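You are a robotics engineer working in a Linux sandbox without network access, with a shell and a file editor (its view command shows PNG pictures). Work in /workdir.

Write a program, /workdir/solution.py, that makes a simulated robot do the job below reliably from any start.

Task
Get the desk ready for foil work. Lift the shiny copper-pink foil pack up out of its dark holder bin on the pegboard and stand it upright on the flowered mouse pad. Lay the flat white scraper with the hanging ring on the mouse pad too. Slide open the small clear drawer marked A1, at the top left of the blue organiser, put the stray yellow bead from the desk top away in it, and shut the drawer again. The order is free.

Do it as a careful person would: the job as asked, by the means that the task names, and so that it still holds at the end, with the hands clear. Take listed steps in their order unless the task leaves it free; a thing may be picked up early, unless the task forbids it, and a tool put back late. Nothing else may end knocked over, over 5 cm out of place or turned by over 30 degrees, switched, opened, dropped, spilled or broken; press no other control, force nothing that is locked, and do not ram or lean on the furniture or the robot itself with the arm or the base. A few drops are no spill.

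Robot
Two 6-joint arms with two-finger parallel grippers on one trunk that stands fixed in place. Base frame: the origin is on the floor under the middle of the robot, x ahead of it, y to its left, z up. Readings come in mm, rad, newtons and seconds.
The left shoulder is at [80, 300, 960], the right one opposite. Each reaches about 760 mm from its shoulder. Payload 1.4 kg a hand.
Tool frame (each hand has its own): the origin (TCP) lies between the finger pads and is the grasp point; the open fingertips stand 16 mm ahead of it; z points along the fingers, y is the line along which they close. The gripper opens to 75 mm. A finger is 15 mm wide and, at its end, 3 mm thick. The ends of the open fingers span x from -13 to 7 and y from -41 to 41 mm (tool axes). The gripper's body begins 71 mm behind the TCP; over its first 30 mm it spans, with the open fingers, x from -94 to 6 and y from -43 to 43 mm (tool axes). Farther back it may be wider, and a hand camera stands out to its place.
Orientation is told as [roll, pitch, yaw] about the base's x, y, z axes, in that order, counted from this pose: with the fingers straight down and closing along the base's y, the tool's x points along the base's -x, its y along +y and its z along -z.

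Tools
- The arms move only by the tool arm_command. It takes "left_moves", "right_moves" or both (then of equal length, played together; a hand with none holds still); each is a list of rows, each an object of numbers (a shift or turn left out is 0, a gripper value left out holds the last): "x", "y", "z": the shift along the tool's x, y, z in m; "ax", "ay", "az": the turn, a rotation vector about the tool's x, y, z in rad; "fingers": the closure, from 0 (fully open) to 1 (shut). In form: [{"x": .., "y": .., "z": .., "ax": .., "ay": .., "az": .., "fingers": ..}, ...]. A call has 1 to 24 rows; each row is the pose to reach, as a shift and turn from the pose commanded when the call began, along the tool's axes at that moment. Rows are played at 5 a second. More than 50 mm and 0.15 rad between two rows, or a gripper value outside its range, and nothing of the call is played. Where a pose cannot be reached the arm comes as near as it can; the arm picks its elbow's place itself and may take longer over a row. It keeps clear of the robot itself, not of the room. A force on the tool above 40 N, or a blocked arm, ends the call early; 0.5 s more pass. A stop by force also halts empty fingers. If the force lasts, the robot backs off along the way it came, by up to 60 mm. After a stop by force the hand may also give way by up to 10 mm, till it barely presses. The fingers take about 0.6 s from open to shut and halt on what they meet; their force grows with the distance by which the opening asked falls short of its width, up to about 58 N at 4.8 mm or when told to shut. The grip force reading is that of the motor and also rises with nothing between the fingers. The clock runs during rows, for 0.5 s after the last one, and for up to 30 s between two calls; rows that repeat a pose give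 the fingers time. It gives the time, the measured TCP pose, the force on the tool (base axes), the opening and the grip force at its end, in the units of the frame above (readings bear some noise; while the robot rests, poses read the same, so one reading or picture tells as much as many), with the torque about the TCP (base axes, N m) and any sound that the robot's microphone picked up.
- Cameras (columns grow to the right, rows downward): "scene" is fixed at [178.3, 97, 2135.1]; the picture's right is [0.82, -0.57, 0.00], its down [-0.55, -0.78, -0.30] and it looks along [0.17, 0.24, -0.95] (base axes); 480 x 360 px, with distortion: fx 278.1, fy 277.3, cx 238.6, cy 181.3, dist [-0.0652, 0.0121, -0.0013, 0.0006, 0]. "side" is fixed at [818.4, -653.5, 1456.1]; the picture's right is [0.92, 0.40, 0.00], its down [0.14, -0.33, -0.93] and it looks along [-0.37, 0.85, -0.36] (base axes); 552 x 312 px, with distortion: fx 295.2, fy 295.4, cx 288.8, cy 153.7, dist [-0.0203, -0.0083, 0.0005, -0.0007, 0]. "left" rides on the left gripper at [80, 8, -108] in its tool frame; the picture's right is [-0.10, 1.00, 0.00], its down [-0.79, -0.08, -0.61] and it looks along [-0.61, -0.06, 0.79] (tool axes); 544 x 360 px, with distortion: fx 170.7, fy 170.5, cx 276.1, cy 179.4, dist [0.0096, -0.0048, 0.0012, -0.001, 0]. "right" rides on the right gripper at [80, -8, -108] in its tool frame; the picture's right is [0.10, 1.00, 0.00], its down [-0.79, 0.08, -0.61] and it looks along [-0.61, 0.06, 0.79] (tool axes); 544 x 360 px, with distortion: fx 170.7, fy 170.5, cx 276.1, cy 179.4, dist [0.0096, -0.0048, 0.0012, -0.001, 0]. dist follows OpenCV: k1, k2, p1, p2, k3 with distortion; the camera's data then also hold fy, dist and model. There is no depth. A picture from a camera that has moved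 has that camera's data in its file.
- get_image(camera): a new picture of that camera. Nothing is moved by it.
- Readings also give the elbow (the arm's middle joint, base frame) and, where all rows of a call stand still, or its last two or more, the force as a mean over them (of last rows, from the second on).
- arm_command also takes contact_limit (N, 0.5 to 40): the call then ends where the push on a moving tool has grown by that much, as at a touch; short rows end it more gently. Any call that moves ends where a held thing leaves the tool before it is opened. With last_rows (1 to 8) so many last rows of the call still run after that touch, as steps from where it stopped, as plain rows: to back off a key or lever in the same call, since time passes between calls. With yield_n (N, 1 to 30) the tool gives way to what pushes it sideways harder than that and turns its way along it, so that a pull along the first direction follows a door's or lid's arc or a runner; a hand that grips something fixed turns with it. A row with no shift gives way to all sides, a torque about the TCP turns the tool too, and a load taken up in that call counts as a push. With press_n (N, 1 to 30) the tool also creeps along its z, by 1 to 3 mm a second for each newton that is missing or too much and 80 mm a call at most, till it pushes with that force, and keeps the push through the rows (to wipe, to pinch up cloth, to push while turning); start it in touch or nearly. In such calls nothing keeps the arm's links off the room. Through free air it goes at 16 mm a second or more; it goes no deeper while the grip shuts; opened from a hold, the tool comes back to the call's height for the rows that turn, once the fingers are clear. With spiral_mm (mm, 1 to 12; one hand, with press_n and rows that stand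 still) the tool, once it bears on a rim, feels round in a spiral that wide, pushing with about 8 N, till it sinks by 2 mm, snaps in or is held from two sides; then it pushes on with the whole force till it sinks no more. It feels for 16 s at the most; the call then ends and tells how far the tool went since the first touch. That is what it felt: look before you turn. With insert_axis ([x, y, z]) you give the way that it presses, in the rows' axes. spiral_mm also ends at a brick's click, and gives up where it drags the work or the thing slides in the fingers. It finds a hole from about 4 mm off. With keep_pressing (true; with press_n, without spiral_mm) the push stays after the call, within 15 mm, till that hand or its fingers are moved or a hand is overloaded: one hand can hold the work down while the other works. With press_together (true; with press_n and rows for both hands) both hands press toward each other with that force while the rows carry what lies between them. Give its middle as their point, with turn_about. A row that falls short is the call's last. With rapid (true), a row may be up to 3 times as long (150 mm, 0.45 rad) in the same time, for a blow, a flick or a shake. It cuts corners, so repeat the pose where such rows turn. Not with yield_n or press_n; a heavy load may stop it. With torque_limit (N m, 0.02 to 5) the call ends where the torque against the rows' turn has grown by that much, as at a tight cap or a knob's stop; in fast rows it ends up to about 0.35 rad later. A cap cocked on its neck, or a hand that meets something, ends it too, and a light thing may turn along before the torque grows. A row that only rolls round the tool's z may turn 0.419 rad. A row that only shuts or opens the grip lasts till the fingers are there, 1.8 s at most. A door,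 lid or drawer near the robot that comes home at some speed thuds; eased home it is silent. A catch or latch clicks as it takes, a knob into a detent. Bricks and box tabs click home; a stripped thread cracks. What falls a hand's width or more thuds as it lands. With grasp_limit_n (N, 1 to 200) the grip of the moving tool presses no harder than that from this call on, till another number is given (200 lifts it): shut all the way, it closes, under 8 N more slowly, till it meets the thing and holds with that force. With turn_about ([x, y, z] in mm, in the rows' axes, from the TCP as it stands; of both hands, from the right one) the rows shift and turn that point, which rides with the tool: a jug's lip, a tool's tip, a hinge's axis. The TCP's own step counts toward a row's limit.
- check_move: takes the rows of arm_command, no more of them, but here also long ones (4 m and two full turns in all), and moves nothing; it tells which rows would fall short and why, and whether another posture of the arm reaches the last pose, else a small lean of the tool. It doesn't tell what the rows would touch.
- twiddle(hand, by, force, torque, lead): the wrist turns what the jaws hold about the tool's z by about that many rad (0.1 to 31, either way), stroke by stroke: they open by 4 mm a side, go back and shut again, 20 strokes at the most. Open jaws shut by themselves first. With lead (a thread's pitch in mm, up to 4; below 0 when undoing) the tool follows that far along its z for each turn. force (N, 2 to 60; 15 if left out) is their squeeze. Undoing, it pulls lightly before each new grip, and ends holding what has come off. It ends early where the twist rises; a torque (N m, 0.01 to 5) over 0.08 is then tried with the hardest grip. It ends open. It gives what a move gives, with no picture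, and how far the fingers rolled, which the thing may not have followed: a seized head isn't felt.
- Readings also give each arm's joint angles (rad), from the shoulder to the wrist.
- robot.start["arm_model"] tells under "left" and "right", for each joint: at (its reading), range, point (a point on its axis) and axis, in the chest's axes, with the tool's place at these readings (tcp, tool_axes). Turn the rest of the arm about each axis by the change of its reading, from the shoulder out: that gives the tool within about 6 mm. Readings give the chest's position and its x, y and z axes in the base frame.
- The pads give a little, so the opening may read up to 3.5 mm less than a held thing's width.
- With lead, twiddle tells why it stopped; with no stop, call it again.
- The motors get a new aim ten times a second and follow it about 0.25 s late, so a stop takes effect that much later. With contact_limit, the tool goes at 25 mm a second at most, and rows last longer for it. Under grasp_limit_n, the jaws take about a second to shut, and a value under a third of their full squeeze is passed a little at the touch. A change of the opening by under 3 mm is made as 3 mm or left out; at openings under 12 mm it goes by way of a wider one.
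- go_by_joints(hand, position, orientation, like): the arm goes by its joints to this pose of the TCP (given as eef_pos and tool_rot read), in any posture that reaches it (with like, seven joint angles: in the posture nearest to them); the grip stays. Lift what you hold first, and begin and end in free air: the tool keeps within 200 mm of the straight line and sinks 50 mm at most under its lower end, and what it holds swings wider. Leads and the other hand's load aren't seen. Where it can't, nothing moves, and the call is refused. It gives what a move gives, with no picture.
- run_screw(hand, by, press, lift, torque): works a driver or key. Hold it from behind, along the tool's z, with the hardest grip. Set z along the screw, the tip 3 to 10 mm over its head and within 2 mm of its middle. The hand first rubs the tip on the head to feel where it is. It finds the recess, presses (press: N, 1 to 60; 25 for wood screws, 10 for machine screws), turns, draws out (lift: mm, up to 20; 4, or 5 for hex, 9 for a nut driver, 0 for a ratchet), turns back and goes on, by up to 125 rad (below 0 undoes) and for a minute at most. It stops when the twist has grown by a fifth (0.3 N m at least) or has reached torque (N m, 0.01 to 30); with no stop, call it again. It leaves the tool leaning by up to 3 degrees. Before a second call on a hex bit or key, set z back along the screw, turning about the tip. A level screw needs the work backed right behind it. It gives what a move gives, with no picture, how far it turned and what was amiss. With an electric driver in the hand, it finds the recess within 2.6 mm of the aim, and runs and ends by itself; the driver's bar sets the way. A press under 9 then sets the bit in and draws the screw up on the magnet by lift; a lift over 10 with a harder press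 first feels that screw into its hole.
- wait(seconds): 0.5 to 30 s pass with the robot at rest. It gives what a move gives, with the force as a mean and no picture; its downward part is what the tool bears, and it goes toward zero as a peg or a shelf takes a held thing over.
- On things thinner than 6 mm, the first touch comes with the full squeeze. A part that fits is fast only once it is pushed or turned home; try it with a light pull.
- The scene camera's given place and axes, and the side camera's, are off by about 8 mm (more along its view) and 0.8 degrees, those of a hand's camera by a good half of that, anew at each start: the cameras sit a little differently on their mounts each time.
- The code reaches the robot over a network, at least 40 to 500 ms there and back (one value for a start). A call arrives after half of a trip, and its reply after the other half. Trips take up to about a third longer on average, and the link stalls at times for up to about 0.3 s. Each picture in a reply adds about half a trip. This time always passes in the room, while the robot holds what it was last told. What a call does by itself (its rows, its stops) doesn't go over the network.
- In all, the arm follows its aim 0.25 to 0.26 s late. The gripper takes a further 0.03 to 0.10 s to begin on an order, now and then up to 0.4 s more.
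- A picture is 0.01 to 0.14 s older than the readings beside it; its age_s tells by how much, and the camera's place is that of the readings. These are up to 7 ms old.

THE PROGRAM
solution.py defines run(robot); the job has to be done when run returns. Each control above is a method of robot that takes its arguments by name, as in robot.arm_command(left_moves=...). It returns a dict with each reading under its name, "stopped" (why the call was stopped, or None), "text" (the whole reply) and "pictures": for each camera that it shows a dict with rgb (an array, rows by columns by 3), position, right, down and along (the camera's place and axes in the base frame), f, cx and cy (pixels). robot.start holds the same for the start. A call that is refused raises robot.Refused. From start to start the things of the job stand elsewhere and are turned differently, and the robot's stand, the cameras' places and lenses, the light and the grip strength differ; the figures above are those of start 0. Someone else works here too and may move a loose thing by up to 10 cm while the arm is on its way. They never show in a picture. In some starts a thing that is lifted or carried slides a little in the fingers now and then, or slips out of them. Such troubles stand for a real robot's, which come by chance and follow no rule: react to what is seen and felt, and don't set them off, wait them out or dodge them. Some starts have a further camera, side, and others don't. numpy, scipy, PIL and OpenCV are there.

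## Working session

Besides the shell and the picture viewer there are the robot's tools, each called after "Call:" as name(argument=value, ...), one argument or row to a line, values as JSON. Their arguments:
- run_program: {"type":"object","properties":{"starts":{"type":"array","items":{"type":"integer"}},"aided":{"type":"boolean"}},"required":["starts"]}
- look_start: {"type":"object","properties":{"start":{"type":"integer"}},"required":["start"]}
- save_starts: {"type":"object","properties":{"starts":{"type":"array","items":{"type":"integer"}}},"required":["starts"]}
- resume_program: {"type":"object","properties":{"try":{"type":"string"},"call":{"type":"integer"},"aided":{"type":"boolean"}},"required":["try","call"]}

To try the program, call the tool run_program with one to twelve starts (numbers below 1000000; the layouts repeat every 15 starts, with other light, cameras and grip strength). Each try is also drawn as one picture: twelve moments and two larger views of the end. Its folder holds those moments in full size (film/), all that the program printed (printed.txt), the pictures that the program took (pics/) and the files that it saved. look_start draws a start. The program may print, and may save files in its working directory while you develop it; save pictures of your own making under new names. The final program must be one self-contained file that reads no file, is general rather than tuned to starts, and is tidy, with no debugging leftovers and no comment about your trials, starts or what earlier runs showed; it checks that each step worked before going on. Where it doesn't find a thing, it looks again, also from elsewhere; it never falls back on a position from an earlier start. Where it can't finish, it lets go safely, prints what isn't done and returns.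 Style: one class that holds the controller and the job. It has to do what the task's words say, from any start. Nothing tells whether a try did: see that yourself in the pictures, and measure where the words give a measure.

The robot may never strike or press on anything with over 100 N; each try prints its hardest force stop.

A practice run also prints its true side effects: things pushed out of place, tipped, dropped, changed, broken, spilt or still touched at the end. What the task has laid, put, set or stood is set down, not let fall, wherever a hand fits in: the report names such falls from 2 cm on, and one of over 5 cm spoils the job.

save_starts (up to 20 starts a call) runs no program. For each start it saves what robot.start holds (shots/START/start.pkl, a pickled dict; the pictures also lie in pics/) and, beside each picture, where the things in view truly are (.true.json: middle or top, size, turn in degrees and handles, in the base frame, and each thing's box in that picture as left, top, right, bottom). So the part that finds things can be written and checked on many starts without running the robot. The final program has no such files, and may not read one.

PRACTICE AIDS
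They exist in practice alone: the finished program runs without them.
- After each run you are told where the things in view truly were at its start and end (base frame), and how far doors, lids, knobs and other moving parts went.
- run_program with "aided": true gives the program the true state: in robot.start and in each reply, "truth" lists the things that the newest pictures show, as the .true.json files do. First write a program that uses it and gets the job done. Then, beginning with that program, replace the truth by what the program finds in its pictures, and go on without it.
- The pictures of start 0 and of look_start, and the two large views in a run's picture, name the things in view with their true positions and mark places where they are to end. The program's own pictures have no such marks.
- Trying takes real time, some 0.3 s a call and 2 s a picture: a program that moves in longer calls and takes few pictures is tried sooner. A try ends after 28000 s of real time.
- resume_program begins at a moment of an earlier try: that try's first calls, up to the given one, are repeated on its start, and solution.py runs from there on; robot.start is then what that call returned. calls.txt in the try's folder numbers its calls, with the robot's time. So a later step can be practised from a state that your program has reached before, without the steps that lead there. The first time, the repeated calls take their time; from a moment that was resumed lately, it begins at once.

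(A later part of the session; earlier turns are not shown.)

View /workdir/v/a.png

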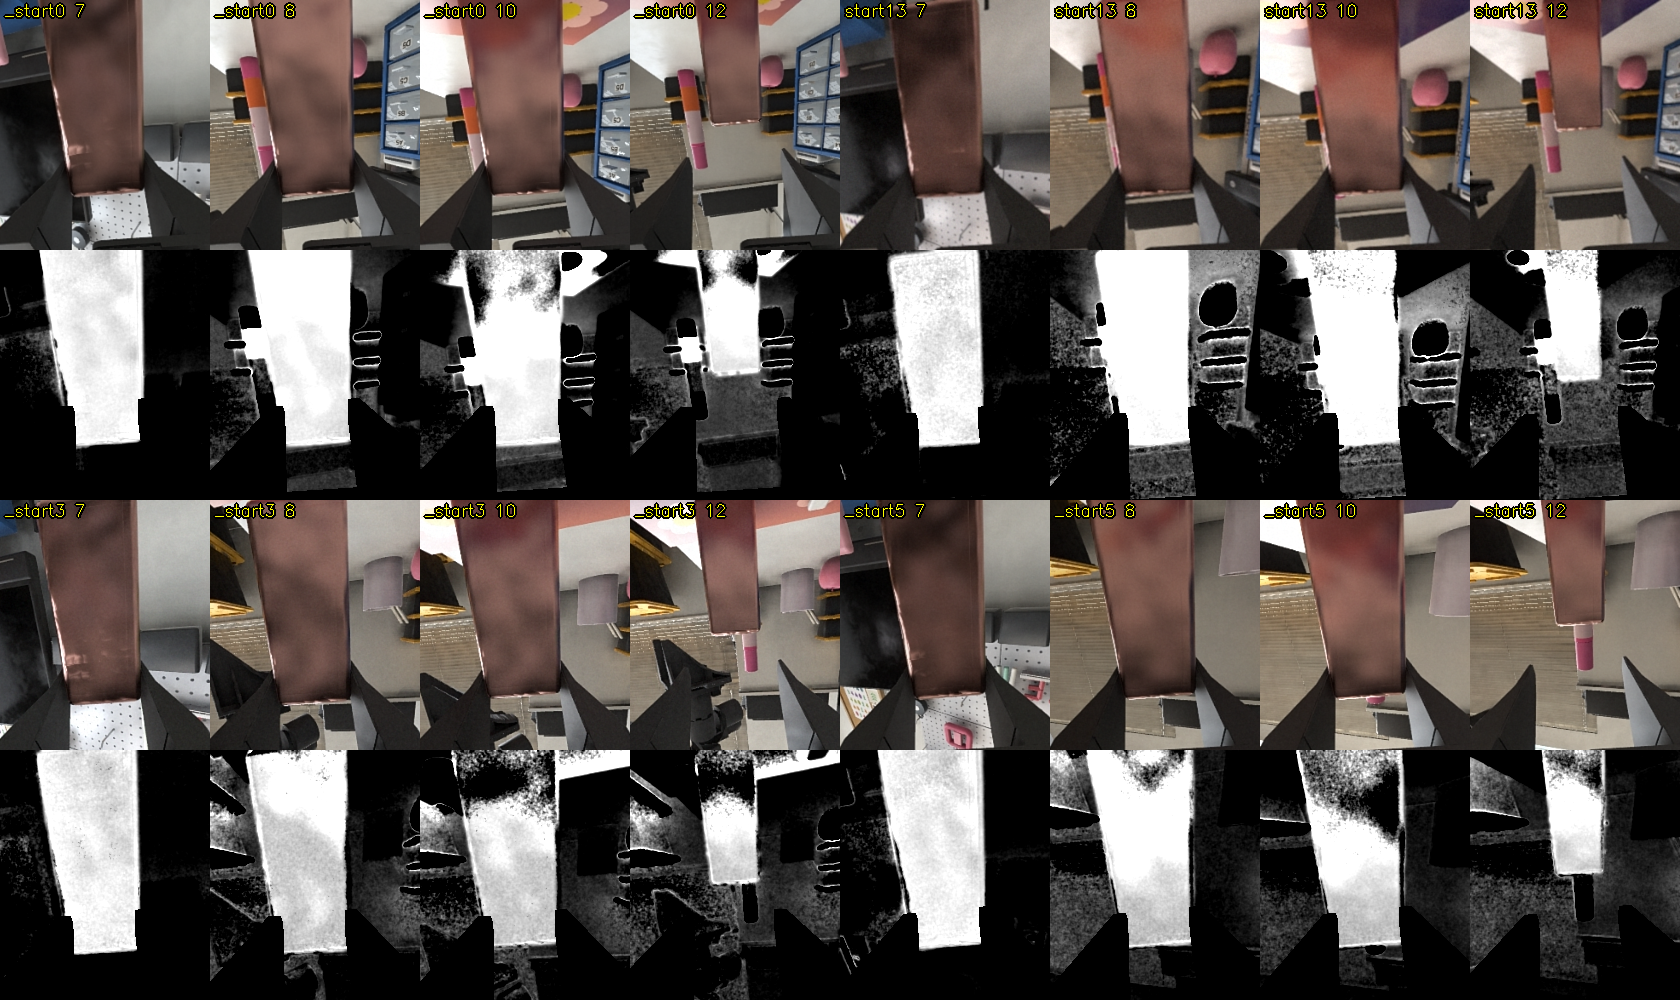

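```bash
cd /workdir; ls; cat build.sh; wc -l src/*; cat src/w_job.py
```

```text
__pycache__
build.sh
exp
pics
runs
shots
solution.py
src
start0
tools
v
#!/bin/bash
cd /workdir/src
if [ "$1" = final ]; then cat v_base.py v_org.py v_hand.py v_desk.py v_pack.py w_job.py > ../solution.py
else cat v_base.py v_org.py v_hand.py v_desk.py v_pack.py w_job.py z_dev.py > ../solution.py; fi
cd ..; python -m py_compile solution.py && wc -l solution.py
   95 src/v_base.py
  169 src/v_desk.py
  125 src/v_hand.py
  161 src/v_org.py
   94 src/v_pack.py
  587 src/w_job.py
   52 src/z_dev.py
 1283 total


# Drawer A1 in the organiser's frame: its tab, its pull, and how high the organiser's top row lies over the desk.
TAB, TAB_WIDTH, TAB_LENGTH = np.array([37.75, -2.0, -32.5]), 21.0, 16.0
DRAWER_FLOOR, DRAWER_PULL, ORGANISER_HEIGHT = -44.0, 90.0, 206.0
FULL_OPENING = 75.0


def hand(position, yaw, pitch, roll=0.0):
    """A tool pose whose fingers lean from straight down by pitch toward the heading yaw (degrees)."""
    spin = Rotation.from_euler("ZY", [yaw, -pitch], degrees=True).as_matrix()
    return frame(position, spin @ np.diag([-1.0, 1, -1]) @ turn(np.radians(roll) * UP))


def yaw_of(direction):
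    return np.degrees(np.arctan2(direction[1], direction[0]))


def shifted(pose, shift):
    return frame(pose[:3, 3] + shift, pose[:3, :3])


def line(start, end, step):
    """Poses from after the start up to the end, at most step mm and a like turn apart."""
    change = difference(end, start)
    count = int(max(np.linalg.norm(change[:3]) / step, np.linalg.norm(change[3:]) / min(0.12, step / 150))) + 1
    return [nudged(start, change * (k + 1) / count) for k in range(count)]


def hand_points(opening):
    """Points on the outside of the fingers, the gripper's body and the hand camera (tool frame)."""
    finger = [(7, 0, 16), (7, 3, 16), (-4, 0, 16), (-4, 3, 16), (-15, 5, 4), (7, 7, -9), (-31, 10, -17), (7, 17, -34)]
    finger = np.array(finger, float) + [0, opening / 2, 0]
    body = [(x, y, z) for x in (6, -44, -94) for y in (-50, 0, 50) for z in (-68, -105)]
    wrist = [(x, y, z) for x in (-5, -85) for y in (-40, 40) for z in (-150, -200)]
    camera = [(x, y, z) for x, z in ((98, -94), (112, -113), (64, -122)) for y in (-15, 31)]
    return np.vstack([finger, finger * [1, -1, 1], body, wrist, camera])


def gap_to_box(points, pose, low, high):
    local = carry(inverse(pose), points)
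    beyond = np.maximum(np.asarray(low) - local, local - np.asarray(high))
    return np.min(np.linalg.norm(np.maximum(beyond, 0), axis=1) + np.minimum(beyond.max(1), 0))


class Trouble(Exception):
    """A step didn't turn out as it should."""


class FoilDesk:
    """Controls the left arm and does the job with it."""

    def __init__(self, robot):
        start = robot.start
        self.robot = robot
        self.chain = make_chain(start["arm_model"]["left"], np.array(start["chest position"]))
        self.offsets = np.zeros(6)
        self.read(start)
        self.aim = self.reading
        self.nominal = self.mount = inverse(self.reading) @ make_view(start["pictures"]["left"]).pose
        self.sightings = []
        self.organiser = self.desk = self.pad = self.bead = self.scraper = self.pack = None
        self.drawer_out = 0.0

    # Moving

    def read(self, reply):
        axes = Rotation.from_euler("xyz", reply["left_tool_rot"]).as_matrix() @ np.diag([-1.0, 1, -1])
        self.joints = np.array(reply["left_joint angles"])[JOINTS]
        self.opening = reply["left_width"]
        self.take_reading(frame(reply["left_eef_pos"], axes))

    def take_reading(self, pose):
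        self.reading = pose
        self.joints = solve(self.chain, pose, self.joints, margin=-0.1)[0]

    @property
    def tool(self):
        """Where the tool truly is, as far as the calibration tells."""
        return forward(self.chain, self.joints + self.offsets)

    def as_read(self, pose):
        return forward(self.chain, solve(self.chain, pose, self.joints, self.offsets)[0])

    def reachable(self, *poses):
        joints = self.chain.rest
        for pose in poses:
            joints, miss = solve(self.chain, pose, joints, self.offsets)
            if miss > 1:
                return False
        return True

    def radial(self, point):
        """The heading from the shoulder to a point, in degrees."""
        return yaw_of(point - self.chain.points[0])

    def play(self, aims, opening=None, **options):
        """Sends poses in the motors' own terms; False if the arm stopped on the way."""
        for first in range(0, len(aims), 24):
            batch, rows = aims[first:first + 24], []
            for aim in batch:
                step = inverse(self.aim) @ aim
                values = np.r_[step[:3, 3] / 1000, turn_of(step[:3, :3])]
                rows.append(dict(zip(("x", "y", "z", "ax", "ay", "az"), values.tolist())))
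                if opening is not None:
                    rows[-1]["fingers"] = float(np.clip(1 - opening / FULL_OPENING, 0, 1))
            reply = self.robot.arm_command(left_moves=rows, **options)
            self.read(reply)
            if reply["stopped"] or "out of reach" in reply["text"]:
                passed = [p for a, b in zip([self.aim] + batch, batch) for p in line(a, b, 1.0)]
                self.aim = min(passed, key=lambda p: np.linalg.norm(difference(p, self.reading)[:3]))
                if np.linalg.norm(difference(self.aim, self.reading)[:3]) > 12:
                    self.aim = self.reading
                return False
            self.aim = batch[-1]
        return True

    def move(self, *poses, step=30.0, **options):
        """Goes through the poses in straight lines."""
        aims = [self.aim]
        for pose in poses:
            aims += line(aims[-1], self.as_read(pose), step)
        return self.play(aims[1:] + aims[-1:], **options)

    def go(self, *poses, **options):
        if not self.move(*poses, **options):
            raise Trouble("the arm was stopped on its way")

    def settle(self, goal, tolerance=1.5, most=13.0):
        """Leads the command beyond the goal until the soft joints have brought the tool there."""
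        wanted = self.as_read(goal)
        for _ in range(14):
            error = difference(wanted, self.reading)
            size = np.linalg.norm(error[:3])
            if size < tolerance:
                return True
            lead = difference(self.aim, wanted) + error * np.repeat([max(0.8, 2 / size), 0.4], 3)
            lead[:3] *= min(1, most / np.linalg.norm(lead[:3]))
            lead[3:] = np.clip(lead[3:], -0.025, 0.025)
            if not self.play(line(self.aim, nudged(wanted, lead), 20.0)):
                break
        return False

    def lower(self, goal, slack):
        """Goes down gently to where the goal is expected to bear on something; True at a touch within slack of it."""
        for limit in (6, 8, 11, 14):
            before = self.tool[2, 3]
            if self.move(shifted(goal, -(slack + 14) * UP), step=3.0, contact_limit=limit):
                return False
            height = self.tool[2, 3] - goal[2, 3]
            if height < slack and (height < 1.5 or before - self.tool[2, 3] < 1.5):
                return True
        return False

    def fingers(self, opening, force=200):
        self.play([self.aim] * 4, opening=opening, grasp_limit_n=force)

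    def holds(self, width):
        return width - 5 < self.opening < width + 4

    def clearance(self, pose, opening):
        """How far the hand at that pose stays from the back of the desk and what stands out before it."""
        points = carry(pose, hand_points(opening))
        gaps = [-TAB_LENGTH - carry(inverse(self.organiser), points)[:, 1].max()]
        if self.drawer_out > 3:
            low = (0, -self.drawer_out - TAB_LENGTH, -CELL[1])
            gaps.append(gap_to_box(points, self.organiser, low, (CELL[0], 0, 0)))
        if self.pack is not None:
            gaps.append(gap_to_box(points, self.pack, -PACK, PACK))
        return min(gaps)

    def route(self, goal):
        """The shortest of a few ways to the goal that stays in reach and clear of things; None without one."""
        start, back = self.tool, -self.organiser[:3, 1]
        least = min(25, *(self.clearance(pose, self.opening) - 4 for pose in (start, goal)))
        ways = [[goal]]
        for away, rise in ((0, 50), (50, 0), (50, 50), (0, 120), (100, 0), (100, 80), (50, 150), (160, 40)):
            first, last = (shifted(pose, away * back + rise * UP) for pose in (start, goal))
            ways += [[first, goal], [last, goal], [first, last, goal]]
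        for way in ways:
            poses = [p for a, b in zip([start] + way, way) for p in line(a, b, 20.0)]
            if min(self.clearance(p, self.opening) for p in poses) >= least and self.reachable(*poses[::-3]):
                return way
        return None

    def travel(self, goal, **options):
        way = self.route(goal)
        if way is None:
            raise Trouble("there is no free way for the arm")
        self.go(*way, **options)
        self.aim = nudged(self.aim, 0.2 * difference(self.reading, self.aim))

    # Seeing

    def look(self):
        view = make_view(self.robot.get_image(camera="left")["pictures"]["left"])
        self.take_reading(view.pose @ inverse(self.nominal))
        view.pose = self.tool @ self.mount
        view.hidden = hand_mask(view, self.mount, self.opening)
        return view

    def sight_organiser(self, view):
        """Corrects the calibration, and the organiser's place as seen from here; False if it isn't in sight."""
        guess = inverse(self.organiser) @ view.pose
        camera = fit_organiser(view, guess)
        if camera is None:
            camera = find_organiser(view)
        if camera is None or np.linalg.norm(camera[:3, 3] - guess[:3, 3]) > 25:
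            return False
        tab = carry(view.pose @ inverse(camera), TAB)
        self.organiser = shifted(self.organiser, tab - carry(self.organiser, TAB))
        return True

    def fit_calibration(self):
        places = [carry(forward(self.chain, q) @ self.mount @ inverse(c), TAB) for q, c in self.sightings]
        middle = min(places, key=lambda place: np.linalg.norm(np.array(places) - place, axis=1).sum())
        agreed = [s for s, place in zip(self.sightings, places) if np.linalg.norm(place - middle) < 42]
        self.offsets, self.organiser = fit_offsets(self.chain, self.mount, agreed)
        self.desk = self.organiser[2, 3] - ORGANISER_HEIGHT
        return len(agreed)

    def calibrate(self):
        """Finds the organiser, and learns from several views of its grid how the readings differ from the truth."""
        shoulder, views = self.chain.points[0] * [1, 1, 0], []

        def take_view():
            views.append(self.look())
            camera = find_organiser(views[-1])
            if camera is not None:
                self.sightings.append((self.joints, camera))

        for place, yaw, pitch in (((260, -70, 1000), 10, 45), ((220, -130, 980), 0, 55), ((200, 0, 1020), -20, 50),
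                                  ((200, -100, 1000), 35, 55), ((180, -200, 960), -10, 60)):
            self.go(hand(shoulder + place, yaw, pitch), opening=FULL_OPENING)
            take_view()
            if len(self.sightings) == 2:
                break
        if not self.sightings:
            raise Trouble("the blue organiser isn't in sight")
        self.fit_calibration()
        for place, yaw, pitch, roll in (((110, -190, -10), 65, 35, 0), ((150, -150, -50), 50, 50, 0),
                                        ((60, -140, -40), 75, 80, 0), ((60, -140, -40), 75, 75, -75),
                                        ((20, -170, -20), 95, 65, 45), ((38, -160, -10), 90, 45, 0)):
            pose = self.organiser @ hand(place, yaw, pitch, roll)
            if self.route(pose) is not None:
                self.travel(pose)
                take_view()
        mount = fit_mount(views, self.nominal)
        self.mount = self.nominal if mount is None else mount
        if self.fit_calibration() < 3:
            raise Trouble("the blue organiser wasn't seen well enough")

    def desk_views(self):
        """Poses from which the camera looks over the desk before the robot."""
        shoulder = self.chain.points[0] * [1, 1, 0]
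        for yaw, reach, height, pitch in ((-15, 250, 240, 20), (-45, 330, 220, 30), (10, 220, 190, 10),
                                          (-60, 430, 200, 35), (-30, 400, 180, 25), (35, 250, 220, 15),
                                          (-50, 260, 200, 0)):
            yield hand(shoulder + reach * heading(np.radians(yaw)) + (self.desk + height) * UP, yaw, pitch)

    def search(self, finder, poses):
        """What the finder makes of the first view that shows its thing; None if none does."""
        for pose in poses:
            if self.route(pose) is not None:
                self.travel(pose)
                found = finder(self.look())
                if found is not None:
                    return found
        return None

    def view_of(self, point):
        """A pose that shows the desk around a point."""
        yaw = self.radial(point)
        poses = [hand(point - back * heading(np.radians(yaw)) + 170 * UP, yaw, 25) for back in range(90, 330, 30)]
        return next((p for p in poses if self.reachable(p) and self.clearance(p, self.opening) > 25), poses[-1])

    def locate(self, name, finder, last_seen):
        poses = [] if last_seen is None else [self.view_of(last_seen[:3, 3])]
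        found = self.search(finder, poses + list(self.desk_views()))
        if found is None:
            raise Trouble(f"the {name} isn't in sight")
        return found

    def spot_ahead(self, view):
        """The point of the desk that the part of the picture before the fingers is centred on."""
        return on_level(view, view.pose, [(view.lens[0, 2], view.lens[1, 2] - 30)], self.desk)[0]

    def see_pad(self, view):
        return find_pad(view, self.spot_ahead(view), self.desk)

    def see_bead(self, view):
        middle = find_bead(view, self.desk)
        return None if middle is None else level_frame(middle, 0.0)

    def see_scraper(self, view):
        half = min(340, 60 + 0.9 * (view.pose[2, 3] - self.desk))
        return find_scraper(view, self.spot_ahead(view), half, self.desk)

    # Picking things off the desk

    def free_grasp(self, grasps, opening, others):
        """The first of the grasps that is in reach and leaves room for the hand."""
        for grasp in grasps:
            above = shifted(grasp, 50 * UP)
            points = carry(grasp, hand_points(opening))
            if (min(self.clearance(pose, opening) for pose in (grasp, above)) > 14
                    and all(gap_to_box(points, pose, -half, half) > 6 for pose, half in others if pose is not None)
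                    and self.reachable(grasp, above)):
                return grasp
        raise Trouble("there is no room to grasp")

    def at_desk(self, point, yaw, pitch):
        """The pose with the fingertips on the desk and their pads about that point."""
        pose = hand(np.zeros(3), yaw, pitch)
        pad, lowest = carry(pose, (1, 0, 10)), carry(pose, hand_points(0)[:4])[:, 2].min()
        return shifted(pose, np.array([point[0] - pad[0], point[1] - pad[1], self.desk - lowest]))

    def pick(self, name, thing, finder, choose, width):
        """Grasps a low thing and lifts it; gives its pose in the tool frame."""
        opening = width + 26
        self.fingers(FULL_OPENING)
        for _ in range(6):
            grasp = choose(thing, opening)
            self.travel(shifted(grasp, 50 * UP))
            seen = finder(self.look())
            if seen is None:
                thing = self.locate(name, finder, thing)
                continue
            moved, thing = np.linalg.norm(seen[:2, 3] - thing[:2, 3]), seen
            if moved < 12:
                break
        else:
            raise Trouble(f"the {name} doesn't stay in place")
        grasp = choose(thing, opening)
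        self.travel(shifted(grasp, 26 * UP), opening=opening)
        self.settle(shifted(grasp, 26 * UP), 3)
        if not self.lower(grasp, 8):
            raise Trouble(f"the fingers didn't reach the desk beside the {name}")
        self.desk += self.tool[2, 3] - grasp[2, 3]
        seen = finder(self.look())
        thing = thing if seen is None else seen
        grasp = self.at_desk(thing[:3, 3], *self.angles_of(grasp))
        if np.linalg.norm(difference(grasp, self.tool)[:3]) > 14:
            raise Trouble(f"the {name} isn't between the fingers")
        self.settle(shifted(grasp, UP), 2)
        held = inverse(self.tool) @ thing
        self.fingers(0, 25)
        if not self.holds(width):
            raise Trouble(f"the fingers missed the {name}")
        self.go(shifted(self.tool, 45 * UP), step=12.0)
        if not self.holds(width):
            raise Trouble(f"the {name} slipped out")
        held[1, 3] = 0
        return held

    @staticmethod
    def angles_of(pose):
        ahead = np.cross(pose[:3, 1], UP)
        return yaw_of(ahead), np.degrees(np.arctan2(pose[:3, 2] @ ahead, -pose[2, 2]))

    # The drawer and the bead

    def at_tab(self, out, depth=4.0):
        """The pose with the fingertips that far from the drawer's front, on both sides of its tab."""
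        pose = hand(np.zeros(3), 90, 65)
        tips = TAB + [0, -out - depth, -2]
        return self.organiser @ shifted(pose, tips - carry(pose, (0, 0, 16)))

    def face_drawer(self):
        self.travel(self.at_tab(self.drawer_out, 55), opening=44)
        if not self.sight_organiser(self.look()):
            raise Trouble("the organiser's front isn't in sight")

    def open_drawer(self):
        self.face_drawer()
        out = self.drawer_out
        self.go(self.at_tab(out, 22), step=12.0)
        self.settle(self.at_tab(out, 22), 2)
        self.sight_organiser(self.look())
        self.go(self.at_tab(out, 6), step=4.0)
        self.settle(self.at_tab(out))
        self.fingers(0)
        self.look()
        if not self.holds(TAB_WIDTH):
            raise Trouble("the fingers missed the drawer's tab")
        start = self.tool
        goal = shifted(start, (out - DRAWER_PULL) * self.organiser[:3, 1])
        self.move(goal, step=6.0)
        self.settle(goal, 4, 25)
        self.drawer_out = out + (start[:3, 3] - self.tool[:3, 3]) @ self.organiser[:3, 1]
        self.look()
        self.fingers(44)
        self.go(self.at_tab(self.drawer_out, 45), step=10.0)
        self.look()

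    def shut_drawer(self):
        self.face_drawer()
        self.go(self.at_tab(self.drawer_out, 20), step=10.0, opening=38)
        self.settle(self.at_tab(self.drawer_out, 20), 2.5)
        self.go(self.at_tab(20, 0), step=6.0)
        self.settle(self.at_tab(15, 0), 3, 25)
        self.move(self.at_tab(0, -10), step=2.5)
        self.drawer_out = 0.0
        self.go(self.at_tab(0, 55), step=10.0)
        self.look()

    def bead_grasp(self, bead, opening):
        point = bead[:3, 3]
        yaw = self.radial(point)
        grasps = [self.at_desk(point, yaw + swing, pitch)
                  for pitch in (15, 30, 45) for swing in (0, -25, 25, -50, 50, -75, 75, -100, 100)]
        return self.free_grasp(grasps, opening, [(self.scraper, np.array([SCRAPER_HALF, RING_RADIUS, 5]))])

    def put_bead_in_drawer(self):
        self.bead = self.locate("bead", self.see_bead, self.bead)
        held = self.pick("bead", self.bead, self.see_bead, self.bead_grasp, 2 * BEAD_RADIUS)
        self.look()

        def over_floor(height):
            pose = hand(np.zeros(3), 90, 40)
            middle = np.array([TAB[0], -0.38 * self.drawer_out, DRAWER_FLOOR + BEAD_RADIUS + 1 + height])
            return self.organiser @ shifted(pose, middle - carry(pose, held[:3, 3]))

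        self.travel(shifted(over_floor(85), -25 * self.organiser[:3, 1]))
        self.sight_organiser(self.look())
        self.go(over_floor(45), step=12.0)
        self.settle(over_floor(45), 2)
        self.look()
        self.go(over_floor(10), step=4.0)
        self.settle(over_floor(5), 2)
        self.look()
        self.fingers(self.opening + 9)
        self.go(shifted(over_floor(75), -10 * self.organiser[:3, 1]), step=8.0)
        self.look()

    # The scraper

    def scraper_places(self, held):
        """Tool poses that lay the scraper on the pad, the best first."""
        places = []
        for x, y, angles in ((-72, 0, (90, 270)), (72, 0, (90, 270)), (0, -45, (0, 180)), (0, 45, (0, 180)),
                             (-45, -45, (0, 180)), (45, 45, (0, 180)), (45, -45, (0, 180)), (-45, 45, (0, 180))):
            for angle in angles:
                for swing in (0, -20, 20):
                    pose = self.pad @ level_frame((x, y, 4), np.radians(angle + swing)) @ inverse(held)
                    yaw, point = self.angles_of(pose)[0], pose[:3, 3]
                    askew = abs((yaw - self.radial(point) + 180) % 360 - 180)
                    places.append((askew + 2 * abs(swing) + 50 * bool(x * y), pose))
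        for _, pose in sorted(places, key=lambda place: place[0]):
            farther = shifted(pose, 15 * heading(np.radians(self.radial(pose[:3, 3]))))
            if self.clearance(pose, 50) > 20 and self.reachable(farther, shifted(pose, 50 * UP)):
                yield pose

    def scraper_grasp(self, scraper, opening):
        point, yaw = carry(scraper, (-2, 0, 0)), yaw_of(scraper[:3, 0])
        yaws = sorted((yaw, yaw + 180), key=lambda a: -np.cos(np.radians(a - self.radial(point))))
        grasps = (self.at_desk(point, a, pitch) for a in yaws for pitch in (25, 35, 45))
        grasps = (g for g in grasps if next(self.scraper_places(inverse(g) @ scraper), None) is not None)
        return self.free_grasp(grasps, opening, [(self.bead, np.full(3, BEAD_RADIUS))])

    def lay_scraper(self):
        self.pad = self.locate("mouse pad", self.see_pad, self.pad)
        self.scraper = self.locate("scraper", self.see_scraper, self.scraper)
        held = self.pick("scraper", self.scraper, self.see_scraper, self.scraper_grasp, SCRAPER_WIDTH)
        self.look()
        self.pad = self.locate("mouse pad", self.see_pad, self.pad)
        place = next(self.scraper_places(held), None)
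        if place is None:
            raise Trouble("the mouse pad is out of reach")
        self.travel(shifted(place, 45 * UP))
        self.look()
        self.go(shifted(place, 20 * UP), step=10.0)
        self.settle(shifted(place, 20 * UP), 4)
        self.lower(place, 8)
        self.fingers(45)
        self.scraper = place @ held
        self.go(shifted(self.tool, 50 * UP), step=12.0)
        self.look()

    # The foil pack

    def pegboard_views(self):
        shoulder = self.chain.points[0]
        for yaw, rise in ((35, 290), (60, 290), (10, 290), (45, 200), (45, 370), (85, 290)):
            yield hand(shoulder + 210 * heading(np.radians(yaw)) + rise * UP, yaw + 5, 85)

    def at_pack(self, pack, pitch, back=0.0):
        """The pose that holds the upright pack across its width near its top, or stands back from that."""
        return hand(carry(pack, (0, -3 - back, PACK[2] - 17)), yaw_of(pack[:3, 1]), pitch)

    def way_out(self, pack, grasp):
        """Poses that lean the pack away from the ledge above it, lift it over the bin's rim and bring it forward."""
        poses = []
        for rise, lean, forward_by in ((2, 4, 1), (20, 6.5, 3), (42, 10, 6), (64, 15, 10), (68, 15, 40), (66, 8, 95)):
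            foot = frame((0, -PACK[1] - forward_by, rise - PACK[2]), turn([np.radians(lean), 0, 0]))
            poses.append(pack @ shifted(foot, foot[:3, :3] @ [0, PACK[1], PACK[2]]) @ inverse(pack) @ grasp)
        return poses

    def take_pack(self):
        self.fingers(FULL_OPENING)
        pack = self.search(find_shelved_pack, self.pegboard_views())
        if pack is None:
            raise Trouble("the foil pack isn't in sight")
        for back in (150, 90, 45):
            self.go(self.at_pack(pack, 85, back), step=20.0)
            seen = find_shelved_pack(self.look())
            if seen is None:
                raise Trouble("the foil pack was lost from sight")
            pack = seen
        for pitch in range(70, 90, 2):
            grasp = self.at_pack(pack, pitch)
            if self.reachable(self.at_pack(pack, pitch, -14), *self.way_out(pack, grasp)):
                break
        else:
            raise Trouble("the foil pack is out of reach")
        self.go(self.at_pack(pack, pitch, 40), step=10.0)
        self.settle(self.at_pack(pack, pitch, 40), 2)
        self.look()
        self.go(self.at_pack(pack, pitch, 6), step=5.0)
        self.settle(grasp, 2)
        self.look()
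        held = inverse(self.tool) @ pack
        self.fingers(0, 12)
        self.look()
        if not self.holds(2 * PACK[0]):
            raise Trouble("the fingers missed the foil pack")
        for pose in self.way_out(pack, grasp):
            self.go(pose, step=5.0)
            self.look()
        return held

    def pack_place(self, held):
        best = None
        for x, y, swing in np.ndindex(7, 5, 5):
            spot = np.array([25.0 * x - 75, 22.0 * y - 44, PACK[2]])
            point = carry(self.pad, spot)
            pack = level_frame(point, np.radians(self.radial(point) - 90 + 20 * (swing - 2)))
            pose = pack @ inverse(held)
            foot = carry(pack, PACK_CORNERS)
            room = np.min(PAD - np.abs(carry(inverse(self.pad), foot)[:, :2]))
            if self.scraper is not None:
                half = np.array([SCRAPER_HALF, RING_RADIUS, 5])
                room = min(room, gap_to_box(foot, self.scraper, -half, half),
                           gap_to_box(carry(pose, hand_points(60)), self.scraper, -half, half) + 15)
            score = min(room, 50) - 3 * abs(swing - 2)
            if (best is None or score > best[0]) and self.reachable(pose, shifted(pose, 50 * UP)):
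                best = score, pose
        return best[1]

    def stand_pack(self):
        held = self.take_pack()
        place = self.pack_place(held)
        yaw, pitch = self.angles_of(place)
        shoulder = self.chain.points[0]
        self.go(hand(shoulder + 300 * heading(np.radians(15)) + 280 * UP, 15, pitch))
        self.look()
        self.travel(shifted(place, 60 * UP))
        self.look()
        self.go(shifted(place, 20 * UP), step=10.0)
        self.settle(shifted(place, 20 * UP), 3)
        self.look()
        self.lower(place, 12)
        self.look()
        self.fingers(FULL_OPENING)
        self.look()
        ahead = heading(np.radians(yaw))
        self.go(shifted(self.tool, 12 * UP - 35 * ahead), shifted(self.tool, 50 * UP - 90 * ahead), step=8.0)
        self.pack = place @ held
        self.look()

    def run(self):
        self.calibrate()
        self.travel(next(self.desk_views()))
        view = self.look()
        self.pad, self.bead, self.scraper = self.see_pad(view), self.see_bead(view), self.see_scraper(view)
        self.open_drawer()
        self.put_bead_in_drawer()
        self.bead = None
        self.shut_drawer()
        self.lay_scraper()
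        self.stand_pack()
        self.travel(self.view_of(self.pad[:3, 3]))
        self.look()


def run(robot):
    FoilDesk(robot).run()
```

```bash
cd /workdir; cat src/v_base.py src/v_org.py src/v_hand.py
```

```text
from types import SimpleNamespace

import cv2
import numpy as np
from scipy.ndimage import map_coordinates
from scipy.optimize import least_squares, minimize
from scipy.spatial.transform import Rotation

UP = np.array([0.0, 0.0, 1.0])


def unit(v):
    return v / np.linalg.norm(v, axis=-1, keepdims=True)


def turn(vector):
    return Rotation.from_rotvec(vector).as_matrix()


def turn_of(matrix):
    return Rotation.from_matrix(matrix).as_rotvec()


def frame(position, axes):
    pose = np.eye(4)
    pose[:3, :3], pose[:3, 3] = axes, position
    return pose


def inverse(pose):
    return frame(-pose[:3, :3].T @ pose[:3, 3], pose[:3, :3].T)


def carry(pose, points):
    return np.asarray(points, float) @ pose[:3, :3].T + pose[:3, 3]


def nudged(pose, change):
    """The pose shifted by change[:3] and turned on the spot by change[3:]."""
    return frame(pose[:3, 3] + change[:3], turn(change[3:]) @ pose[:3, :3])


def make_view(picture):
    axes = np.column_stack([picture["right"], picture["down"], picture["along"]])
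    lens = np.array([[picture["f"], 0, picture["cx"]],
                     [0, picture.get("fy", picture["f"]), picture["cy"]], [0, 0, 1]])
    return SimpleNamespace(
        rgb=np.asarray(picture["rgb"], np.float32), lens=lens,
        dist=np.asarray(picture.get("dist", np.zeros(5)), float),
        pose=frame(picture["position"], Rotation.from_matrix(axes).as_matrix()))


def project(view, camera, points):
    """Pixels of points for a camera at that pose; far off the picture for those behind it."""
    local = carry(inverse(camera), points)
    depth = np.maximum(local[..., 2], 1e-3)
    x, y = np.clip(local[..., 0] / depth, -3, 3), np.clip(local[..., 1] / depth, -3, 3)
    k1, k2, p1, p2, k3 = view.dist
    r2 = x * x + y * y
    gain = 1 + r2 * (k1 + r2 * (k2 + r2 * k3))
    u = x * gain + 2 * p1 * x * y + p2 * (r2 + 2 * x * x)
    v = y * gain + 2 * p2 * x * y + p1 * (r2 + 2 * y * y)
    pixels = np.stack([u, v], -1) * view.lens[[0, 1], [0, 1]] + view.lens[:2, 2]
    return np.where(((r2 < 4.6) & (local[..., 2] > 5))[..., None], pixels, -1000 + 100 * np.stack([x, y], -1))


def rays(view, camera, pixels):
    flat = cv2.undistortPoints(np.asarray(pixels, float).reshape(-1, 1, 2), view.lens, view.dist)[:, 0]
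    return unit(np.column_stack([flat, np.ones(len(flat))])) @ camera[:3, :3].T


def on_level(view, camera, pixels, height):
    way = rays(view, camera, pixels)
    return camera[:3, 3] + way * ((height - camera[2, 3]) / np.minimum(way[:, 2:], -1e-3))


def sample(image, pixels, order=1):
    return map_coordinates(image, [pixels[..., 1], pixels[..., 0]], order=order, mode="nearest")


def in_picture(view, pixels, margin=2):
    size = np.array(view.rgb.shape[1::-1])
    return np.all((pixels >= margin) & (pixels <= size - 1 - margin), -1)


def outlines(mask, least):
    found = cv2.findContours(mask.astype(np.uint8), cv2.RETR_CCOMP, cv2.CHAIN_APPROX_NONE)
    return [c for c, links in zip(found[0], found[1][0] if found[0] else [])
            if links[3] < 0 and cv2.contourArea(c) >= least]


def normals(view, camera, points, tangents):
    pixels = project(view, camera, points)
    along = unit(project(view, camera, points + tangents) - pixels + 1e-9)
    return pixels, along[:, ::-1] * [1, -1]


# The organiser's own frame: origin at the top left inner corner of its front, x to the right, y into it, z up.
CELL = np.array([75.5, 49.25])
COLUMNS, ROWS, RIM = 5, 4, 9.0


def grid_bars():
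    """Points on the thin bars between the drawers, with the bars' directions."""
    bars = [(c, r + t, 0, 1) for c in range(1, COLUMNS) for r in range(ROWS) for t in (0.25, 0.5, 0.75)]
    bars += [(c + t, r, 1, 0) for r in range(1, ROWS) for c in range(COLUMNS) for t in (0.15, 0.3, 0.7, 0.85)]
    bars = np.array(bars, float)
    return on_front(bars[:, :2]), np.column_stack([bars[:, 2], 0 * bars[:, 2], bars[:, 3]])


def on_front(cells):
    cells = np.asarray(cells, float)
    return np.column_stack([cells[:, 0] * CELL[0], np.zeros(len(cells)), -cells[:, 1] * CELL[1]])


def blueness(view):
    red, blue = view.rgb[..., 0], view.rgb[..., 2]
    return (blue - red) / (blue + red + 25)


def drawer_fronts(view, level):
    """Middles and areas of the pale patches that blue surrounds."""
    blue = cv2.GaussianBlur(blueness(view), (0, 0), 0.7)
    bars = (cv2.morphologyEx(blue, cv2.MORPH_TOPHAT, np.ones((7, 7))) > level) | (blue > 0.22)
    bars = cv2.dilate(bars.astype(np.uint8), np.ones((3, 3)))
    red = cv2.GaussianBlur(view.rgb[..., 0], (0, 0), 0.7)
    middles, areas = [], []
    for outline in outlines((bars == 0) & (red > 45), 30):
        hull = cv2.moments(cv2.convexHull(outline))
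        if hull["m00"] < min(9000, 1.4 * cv2.contourArea(outline)):
            middles.append((hull["m10"] / hull["m00"], hull["m01"] / hull["m00"]))
            areas.append(hull["m00"])
    return np.array(middles).reshape(-1, 2), np.array(areas)


def grow_grid(view, middles, areas, seed):
    """Whole-number grid places of the fronts that line up with the seed's neighbours."""
    way = rays(view, view.pose, middles)
    down = unit(way[seed] * way[seed, 2] - UP)
    right = np.cross(down, way[seed])
    offset = (way - way[seed]) @ np.column_stack([right, down])
    alike = (areas > 0.5 * areas[seed]) & (areas < 2 * areas[seed])
    alike[seed] = False
    gap = np.linalg.norm(offset, axis=1) + 1e-9
    block = [seed]
    for axis in (0, 1):
        ahead = np.flatnonzero(alike & (offset[:, axis] > 0.8 * gap))
        if not len(ahead):
            return None
        block.append(ahead[gap[ahead].argmin()])
    miss = np.linalg.norm(middles - (middles[block[1]] + middles[block[2]] - middles[seed]), axis=1)
    block.append(miss.argmin())
    if miss.min() > 0.35 * np.sqrt(areas[seed]) or len(set(block)) < 4:
        return None
    places = np.array([[0, 0], [1, 0], [0, 1], [1, 1]], float)
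    for reach in (2, 3, 4, 4):
        mapping = cv2.findHomography(middles[block], places)[0]
        if mapping is None:
            return None
        spots = cv2.perspectiveTransform(middles[None], mapping)[0]
        block = np.flatnonzero((np.abs(spots - spots.round()).max(1) < 0.13) & (np.abs(spots - 0.5).max(1) < reach))
        places = spots[block].round()
        if len(block) < 4:
            return None
    return (middles[block], places - places.min(0)) if len(block) >= 6 else None


def front_score(view, camera):
    """How well the blue rim, and the lack of blue just outside it, agree with this camera pose."""
    blue = blueness(view)
    score = 0.0
    for out, sign in ((RIM / 2, 1), (RIM + 22, -1), (CELL[1], -0.5)):
        a, b = out / CELL
        ring = [(c, r) for c in np.arange(0.25, COLUMNS, 0.25) for r in (-b, ROWS + b)]
        ring += [(c, r) for r in np.arange(0.2, ROWS, 0.2) for c in (-a, COLUMNS + a)]
        pixels = project(view, camera, on_front(ring))
        score += sign * np.sum((sample(blue, pixels) > 0.2) & in_picture(view, pixels))
    return score


def fit_organiser(view, camera, reach=(4, 2.5, 2, 1.5)):
    """Pulls a guess of the camera's pose in the organiser's frame onto the bars; None if they aren't there."""
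    ridge = view.rgb[..., 2] - view.rgb[..., 0]
    blue = blueness(view)
    points, tangents = grid_bars()
    for span in reach:
        pixels, across = normals(view, camera, points, tangents)
        steps = np.arange(-span, span + 0.01, 0.125)
        lines = pixels[:, None] + across[:, None] * steps[:, None]
        profile = sample(ridge, lines, 3)
        best = profile.argmax(1)
        seen = pixels + across * steps[best, None]
        good = in_picture(view, pixels) & (best > 0) & (best < len(steps) - 1) & (sample(blue, seen) > 0.04)
        good &= profile.max(1) - np.maximum(profile[:, 0], profile[:, -1]) > 1.5
        if good.sum() < 35:
            return None

        def misses(change):
            return np.sum((project(view, nudged(camera, change), points[good]) - seen[good]) * across[good], 1)

        fit = least_squares(misses, np.zeros(6), loss="soft_l1", f_scale=0.25, x_scale=[1, 1, 1, 0.005, 0.005, 0.005])
        camera = nudged(camera, fit.x)
    close = np.abs(fit.fun) < 0.5
    upright = tangents[good, 2] > 0
    if min(np.sum(close & upright), np.sum(close & ~upright)) < 14 or close.mean() < 0.7:
        return None
    view.q = (int(close.sum()), round(float(np.median(np.abs(fit.fun))), 3))
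    return camera


def find_organiser(view):
    """The camera's pose in the organiser's frame, with no guess to begin from."""
    for level in (0.06, 0.04, 0.09, 0.028):
        middles, areas = drawer_fronts(view, level)
        grids = [g for g in (grow_grid(view, middles, areas, k) for k in range(len(areas))) if g is not None]
        grids = [g for g in grids if g[1][:, 0].max() < COLUMNS and g[1][:, 1].max() < ROWS]
        if not grids:
            continue
        pixels, places = max(grids, key=lambda g: len(g[0]))
        ok, spin, shift = cv2.solvePnP(on_front(places + 0.5), pixels, view.lens, view.dist, flags=cv2.SOLVEPNP_SQPNP)
        if not ok:
            continue
        camera = inverse(frame(shift.ravel(), turn(spin.ravel())))
        camera = fit_organiser(view, camera)
        if camera is None or (view.pose @ inverse(camera))[2, 2] < np.cos(0.25):
            continue
        spare = (COLUMNS - int(places[:, 0].max()), ROWS - int(places[:, 1].max()))
        guesses = [frame(camera[:3, 3] + on_front([cell])[0], camera[:3, :3]) for cell in np.ndindex(*spare)]
        camera = max(guesses, key=lambda guess: front_score(view, guess))
        if front_score(view, camera) > 12:
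            return fit_organiser(view, camera)
    return None


# The marking "A1" on the drawer's front: its middle with the drawer shut, and its strokes.
LABEL = np.array([37.8, -0.9, -15.3])
STROKES = np.array([(-6.4, -3.5, -3.4, 3.3), (-3.4, 3.3, -0.4, -3.5), (-5.2, -1.5, -1.6, -1.5),
                    (2.0, 2.0, 4.1, 3.3), (4.1, 3.3, 4.1, -3.4), (1.9, -3.4, 6.2, -3.4)])


def drawer_travel(view, camera):
    """How far the marking A1 stands out from its shut place, for a camera above it; None if it isn't seen."""
    spots = np.array(list(np.ndindex(27, 17))) * 0.65 - [8.55, 5.3]
    ink = np.vstack([np.linspace(stroke[:2], stroke[2:], 20) for stroke in STROKES])
    pattern = -np.exp(-(np.linalg.norm(spots[:, None] - ink, axis=2).min(1) / 1.3) ** 2)
    pattern = unit(pattern - pattern.mean())
    places = LABEL + np.insert(spots, 1, 0, axis=1)
    outs = np.arange(-6, 108, 0.25)
    likeness = []
    for aside in (-1.5, -0.75, 0, 0.75, 1.5):
        values = sample(view.rgb.mean(2), project(view, camera, places + np.outer(outs, [0, -1, 0])[:, None] + [aside, 0, 0]))
        values -= values.mean(1, keepdims=True)
        likeness.append(values @ pattern / (np.linalg.norm(values, axis=1) + 20))
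    likeness = np.max(likeness, 0)
    view.q = likeness.max().round(2)
    return outs[likeness.argmax()] if likeness.max() > 0.55 else None


# The outline of an open finger as the hand camera sees it (tool frame): down the inner face and up the back.
FINGER = np.array([
    (-22, 38.6, -5.3), (-18.7, 38.6, -0.5), (-14.9, 38.6, 4.5), (-12.1, 38.6, 8.4), (-8.9, 38.6, 11.4),
    (-6.1, 38.6, 13.9), (-3.5, 38.6, 16), (0.3, 38.6, 16.1), (3.7, 38.6, 16.1),
    (6.8, 41.9, 11.2), (6.8, 42.7, 6.5), (6.8, 43.7, 0.7), (6.8, 44.7, -4.9), (6.8, 45.6, -9.9),
    (6.8, 47.6, -16), (6.8, 49.9, -21.5), (6.8, 53, -28.7), (6.8, 55.7, -35)])


def finger_edges():
    inner, back = FINGER[:9], FINGER[9:]
    points = np.vstack([(inner[1:] + inner[:-1]) / 2, (back[1:] + back[:-1]) / 2])
    tangents = unit(np.vstack([np.diff(inner, axis=0), np.diff(back, axis=0)]))
    mirror = np.array([1, -1, 1])
    return np.vstack([points, points * mirror]), np.vstack([tangents, -tangents * mirror])


def edge_steps(image, pixels, across, span, least):
    """Along each normal, where the image rises most steeply, and whether that is a clear edge."""
    steps = np.arange(-span, span + 0.01, 0.125)
    lines = pixels[:, None] + across[:, None] * steps[:, None]
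    rise = sample(image, lines + 0.8 * across[:, None]) - sample(image, lines - 0.8 * across[:, None])
    best = rise.argmax(1)
    weight = np.maximum(rise - 0.7 * rise.max(1, keepdims=True), 0) * (np.abs(steps - steps[best, None]) < 1.5) + 1e-9
    middle = weight @ steps / weight.sum(1)
    return pixels + across * middle[:, None], (rise.max(1) > least) & (best > 0) & (best < len(steps) - 1)


def fit_mount(views, nominal):
    """The camera's pose in the tool frame that puts the open fingers where the pictures show them."""
    view = views[0]
    image = np.mean([np.log(v.rgb.mean(2) + 20) for v in views], 0)
    points, tangents = finger_edges()
    scale = np.array([4, 4, 4, 0.008, 0.008, 0.008])

    def contrast(change):
        pixels, across = normals(view, nudged(nominal, change * scale), points, tangents)
        return np.clip(sample(image, pixels + 2 * across) - sample(image, pixels - 2 * across), -0.3, 0.3).sum()

    shifts = np.array(list(np.ndindex(21, 21, 5))) * [1.5, 1.5, 5] - [15, 15, 10]
    change = max((np.r_[nominal[:3, :3] @ shift / 4, 0, 0, 0] for shift in shifts), key=contrast)
    for span in (3, 2, 1.5):
        pixels, across = normals(view, nudged(nominal, change * scale), points, tangents)
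        seen, good = edge_steps(image, pixels, across, span, 0.06)

        def misses(x):
            off = np.sum((project(view, nudged(nominal, x * scale), points) - seen) * across, 1)
            return np.r_[off[good] / 0.3, x]

        fit = least_squares(misses, change, loss="soft_l1")
        change = fit.x
    view.q = (int(good.sum()), np.abs(fit.fun[:-6]).mean().round(2))
    return nudged(nominal, change * scale) if np.sum(np.abs(fit.fun[:-6]) < 2) > 0.75 * len(points) else None


JOINTS = [0, 1, 3, 4, 5, 6]


def make_chain(model, chest):
    return SimpleNamespace(
        rest=np.array(model["at"])[JOINTS], limits=np.array(model["range"])[JOINTS].T,
        points=np.array(model["point"])[JOINTS] + chest, axes=unit(np.array(model["axis"])[JOINTS]),
        tool=frame(np.array(model["tcp"]) + chest, Rotation.from_matrix(np.transpose(model["tool_axes"])).as_matrix()))


def links(chain, joints):
    """The tool's pose, and a point and the direction of each joint's axis."""
    pose, points, axes = np.eye(4), [], []
    for point, axis, spin in zip(chain.points, chain.axes, turn(chain.axes * (joints - chain.rest)[:, None])):
        points.append(carry(pose, point))
        axes.append(pose[:3, :3] @ axis)
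        pose = pose @ frame(point - spin @ point, spin)
    return pose @ chain.tool, np.array(points), np.array(axes)


def forward(chain, joints):
    return links(chain, joints)[0]


def difference(goal, pose):
    return np.r_[goal[:3, 3] - pose[:3, 3], turn_of(goal[:3, :3] @ pose[:3, :3].T)]


def solve(chain, goal, joints, offsets=0.0, margin=0.03):
    """Joint readings that bring the tool nearest to the goal, and by how many mm they miss it."""
    low, high = chain.limits[0] + margin * np.array([1, 1, 7, 1, 1, 1]), chain.limits[1] - margin
    for _ in range(40):
        pose, points, axes = links(chain, joints + offsets)
        error = difference(goal, pose) * [1, 1, 1, 200, 200, 200]
        if np.abs(error).max() < 0.05:
            break
        slopes = np.vstack([np.cross(axes, pose[:3, 3] - points).T, 200 * axes.T])
        for _ in range(2):
            step = slopes.T @ np.linalg.solve(slopes @ slopes.T + 30 * np.eye(6), error)
            slopes[:, ((joints <= low) & (step < 0)) | ((joints >= high) & (step > 0))] = 0
        joints = np.clip(joints + step * min(1, 0.3 / max(np.abs(step).max(), 1e-9)), low, high)
    return joints, np.linalg.norm(error)


def heading(angle):
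    return np.array([np.cos(angle), np.sin(angle), 0.0])


def level_frame(position, angle):
    return frame(position, turn(angle * UP))


def fit_offsets(chain, mount, sightings):
    """Joint offsets and the organiser's pose from (joint readings, camera in the organiser's frame) pairs."""
    tools = [camera @ inverse(mount) for _, camera in sightings]
    first = forward(chain, sightings[0][0]) @ inverse(tools[0])
    start = np.r_[np.zeros(6), first[:3, 3], np.arctan2(first[1, 0], first[0, 0])]

    def misses(x):
        organiser = level_frame(x[6:9], x[9])
        errors, shifts = [], []
        for (joints, _), tool in zip(sightings, tools):
            true = forward(chain, joints + x[:6])
            errors.append(difference(organiser @ tool, true) / [2, 2, 2, 0.005, 0.005, 0.005])
            shifts.append(true[:3, 3] - forward(chain, joints)[:3, 3])
        return np.r_[np.ravel(errors), x[:6] / [0.01, 0.05, 0.05, 0.05, 0.04, 0.05], np.mean(shifts, 0) / 6]

    x = least_squares(misses, start, loss="soft_l1", x_scale=[0.01] * 6 + [3, 3, 3, 0.01]).x
    return x[:6], level_frame(x[6:9], x[9])
```

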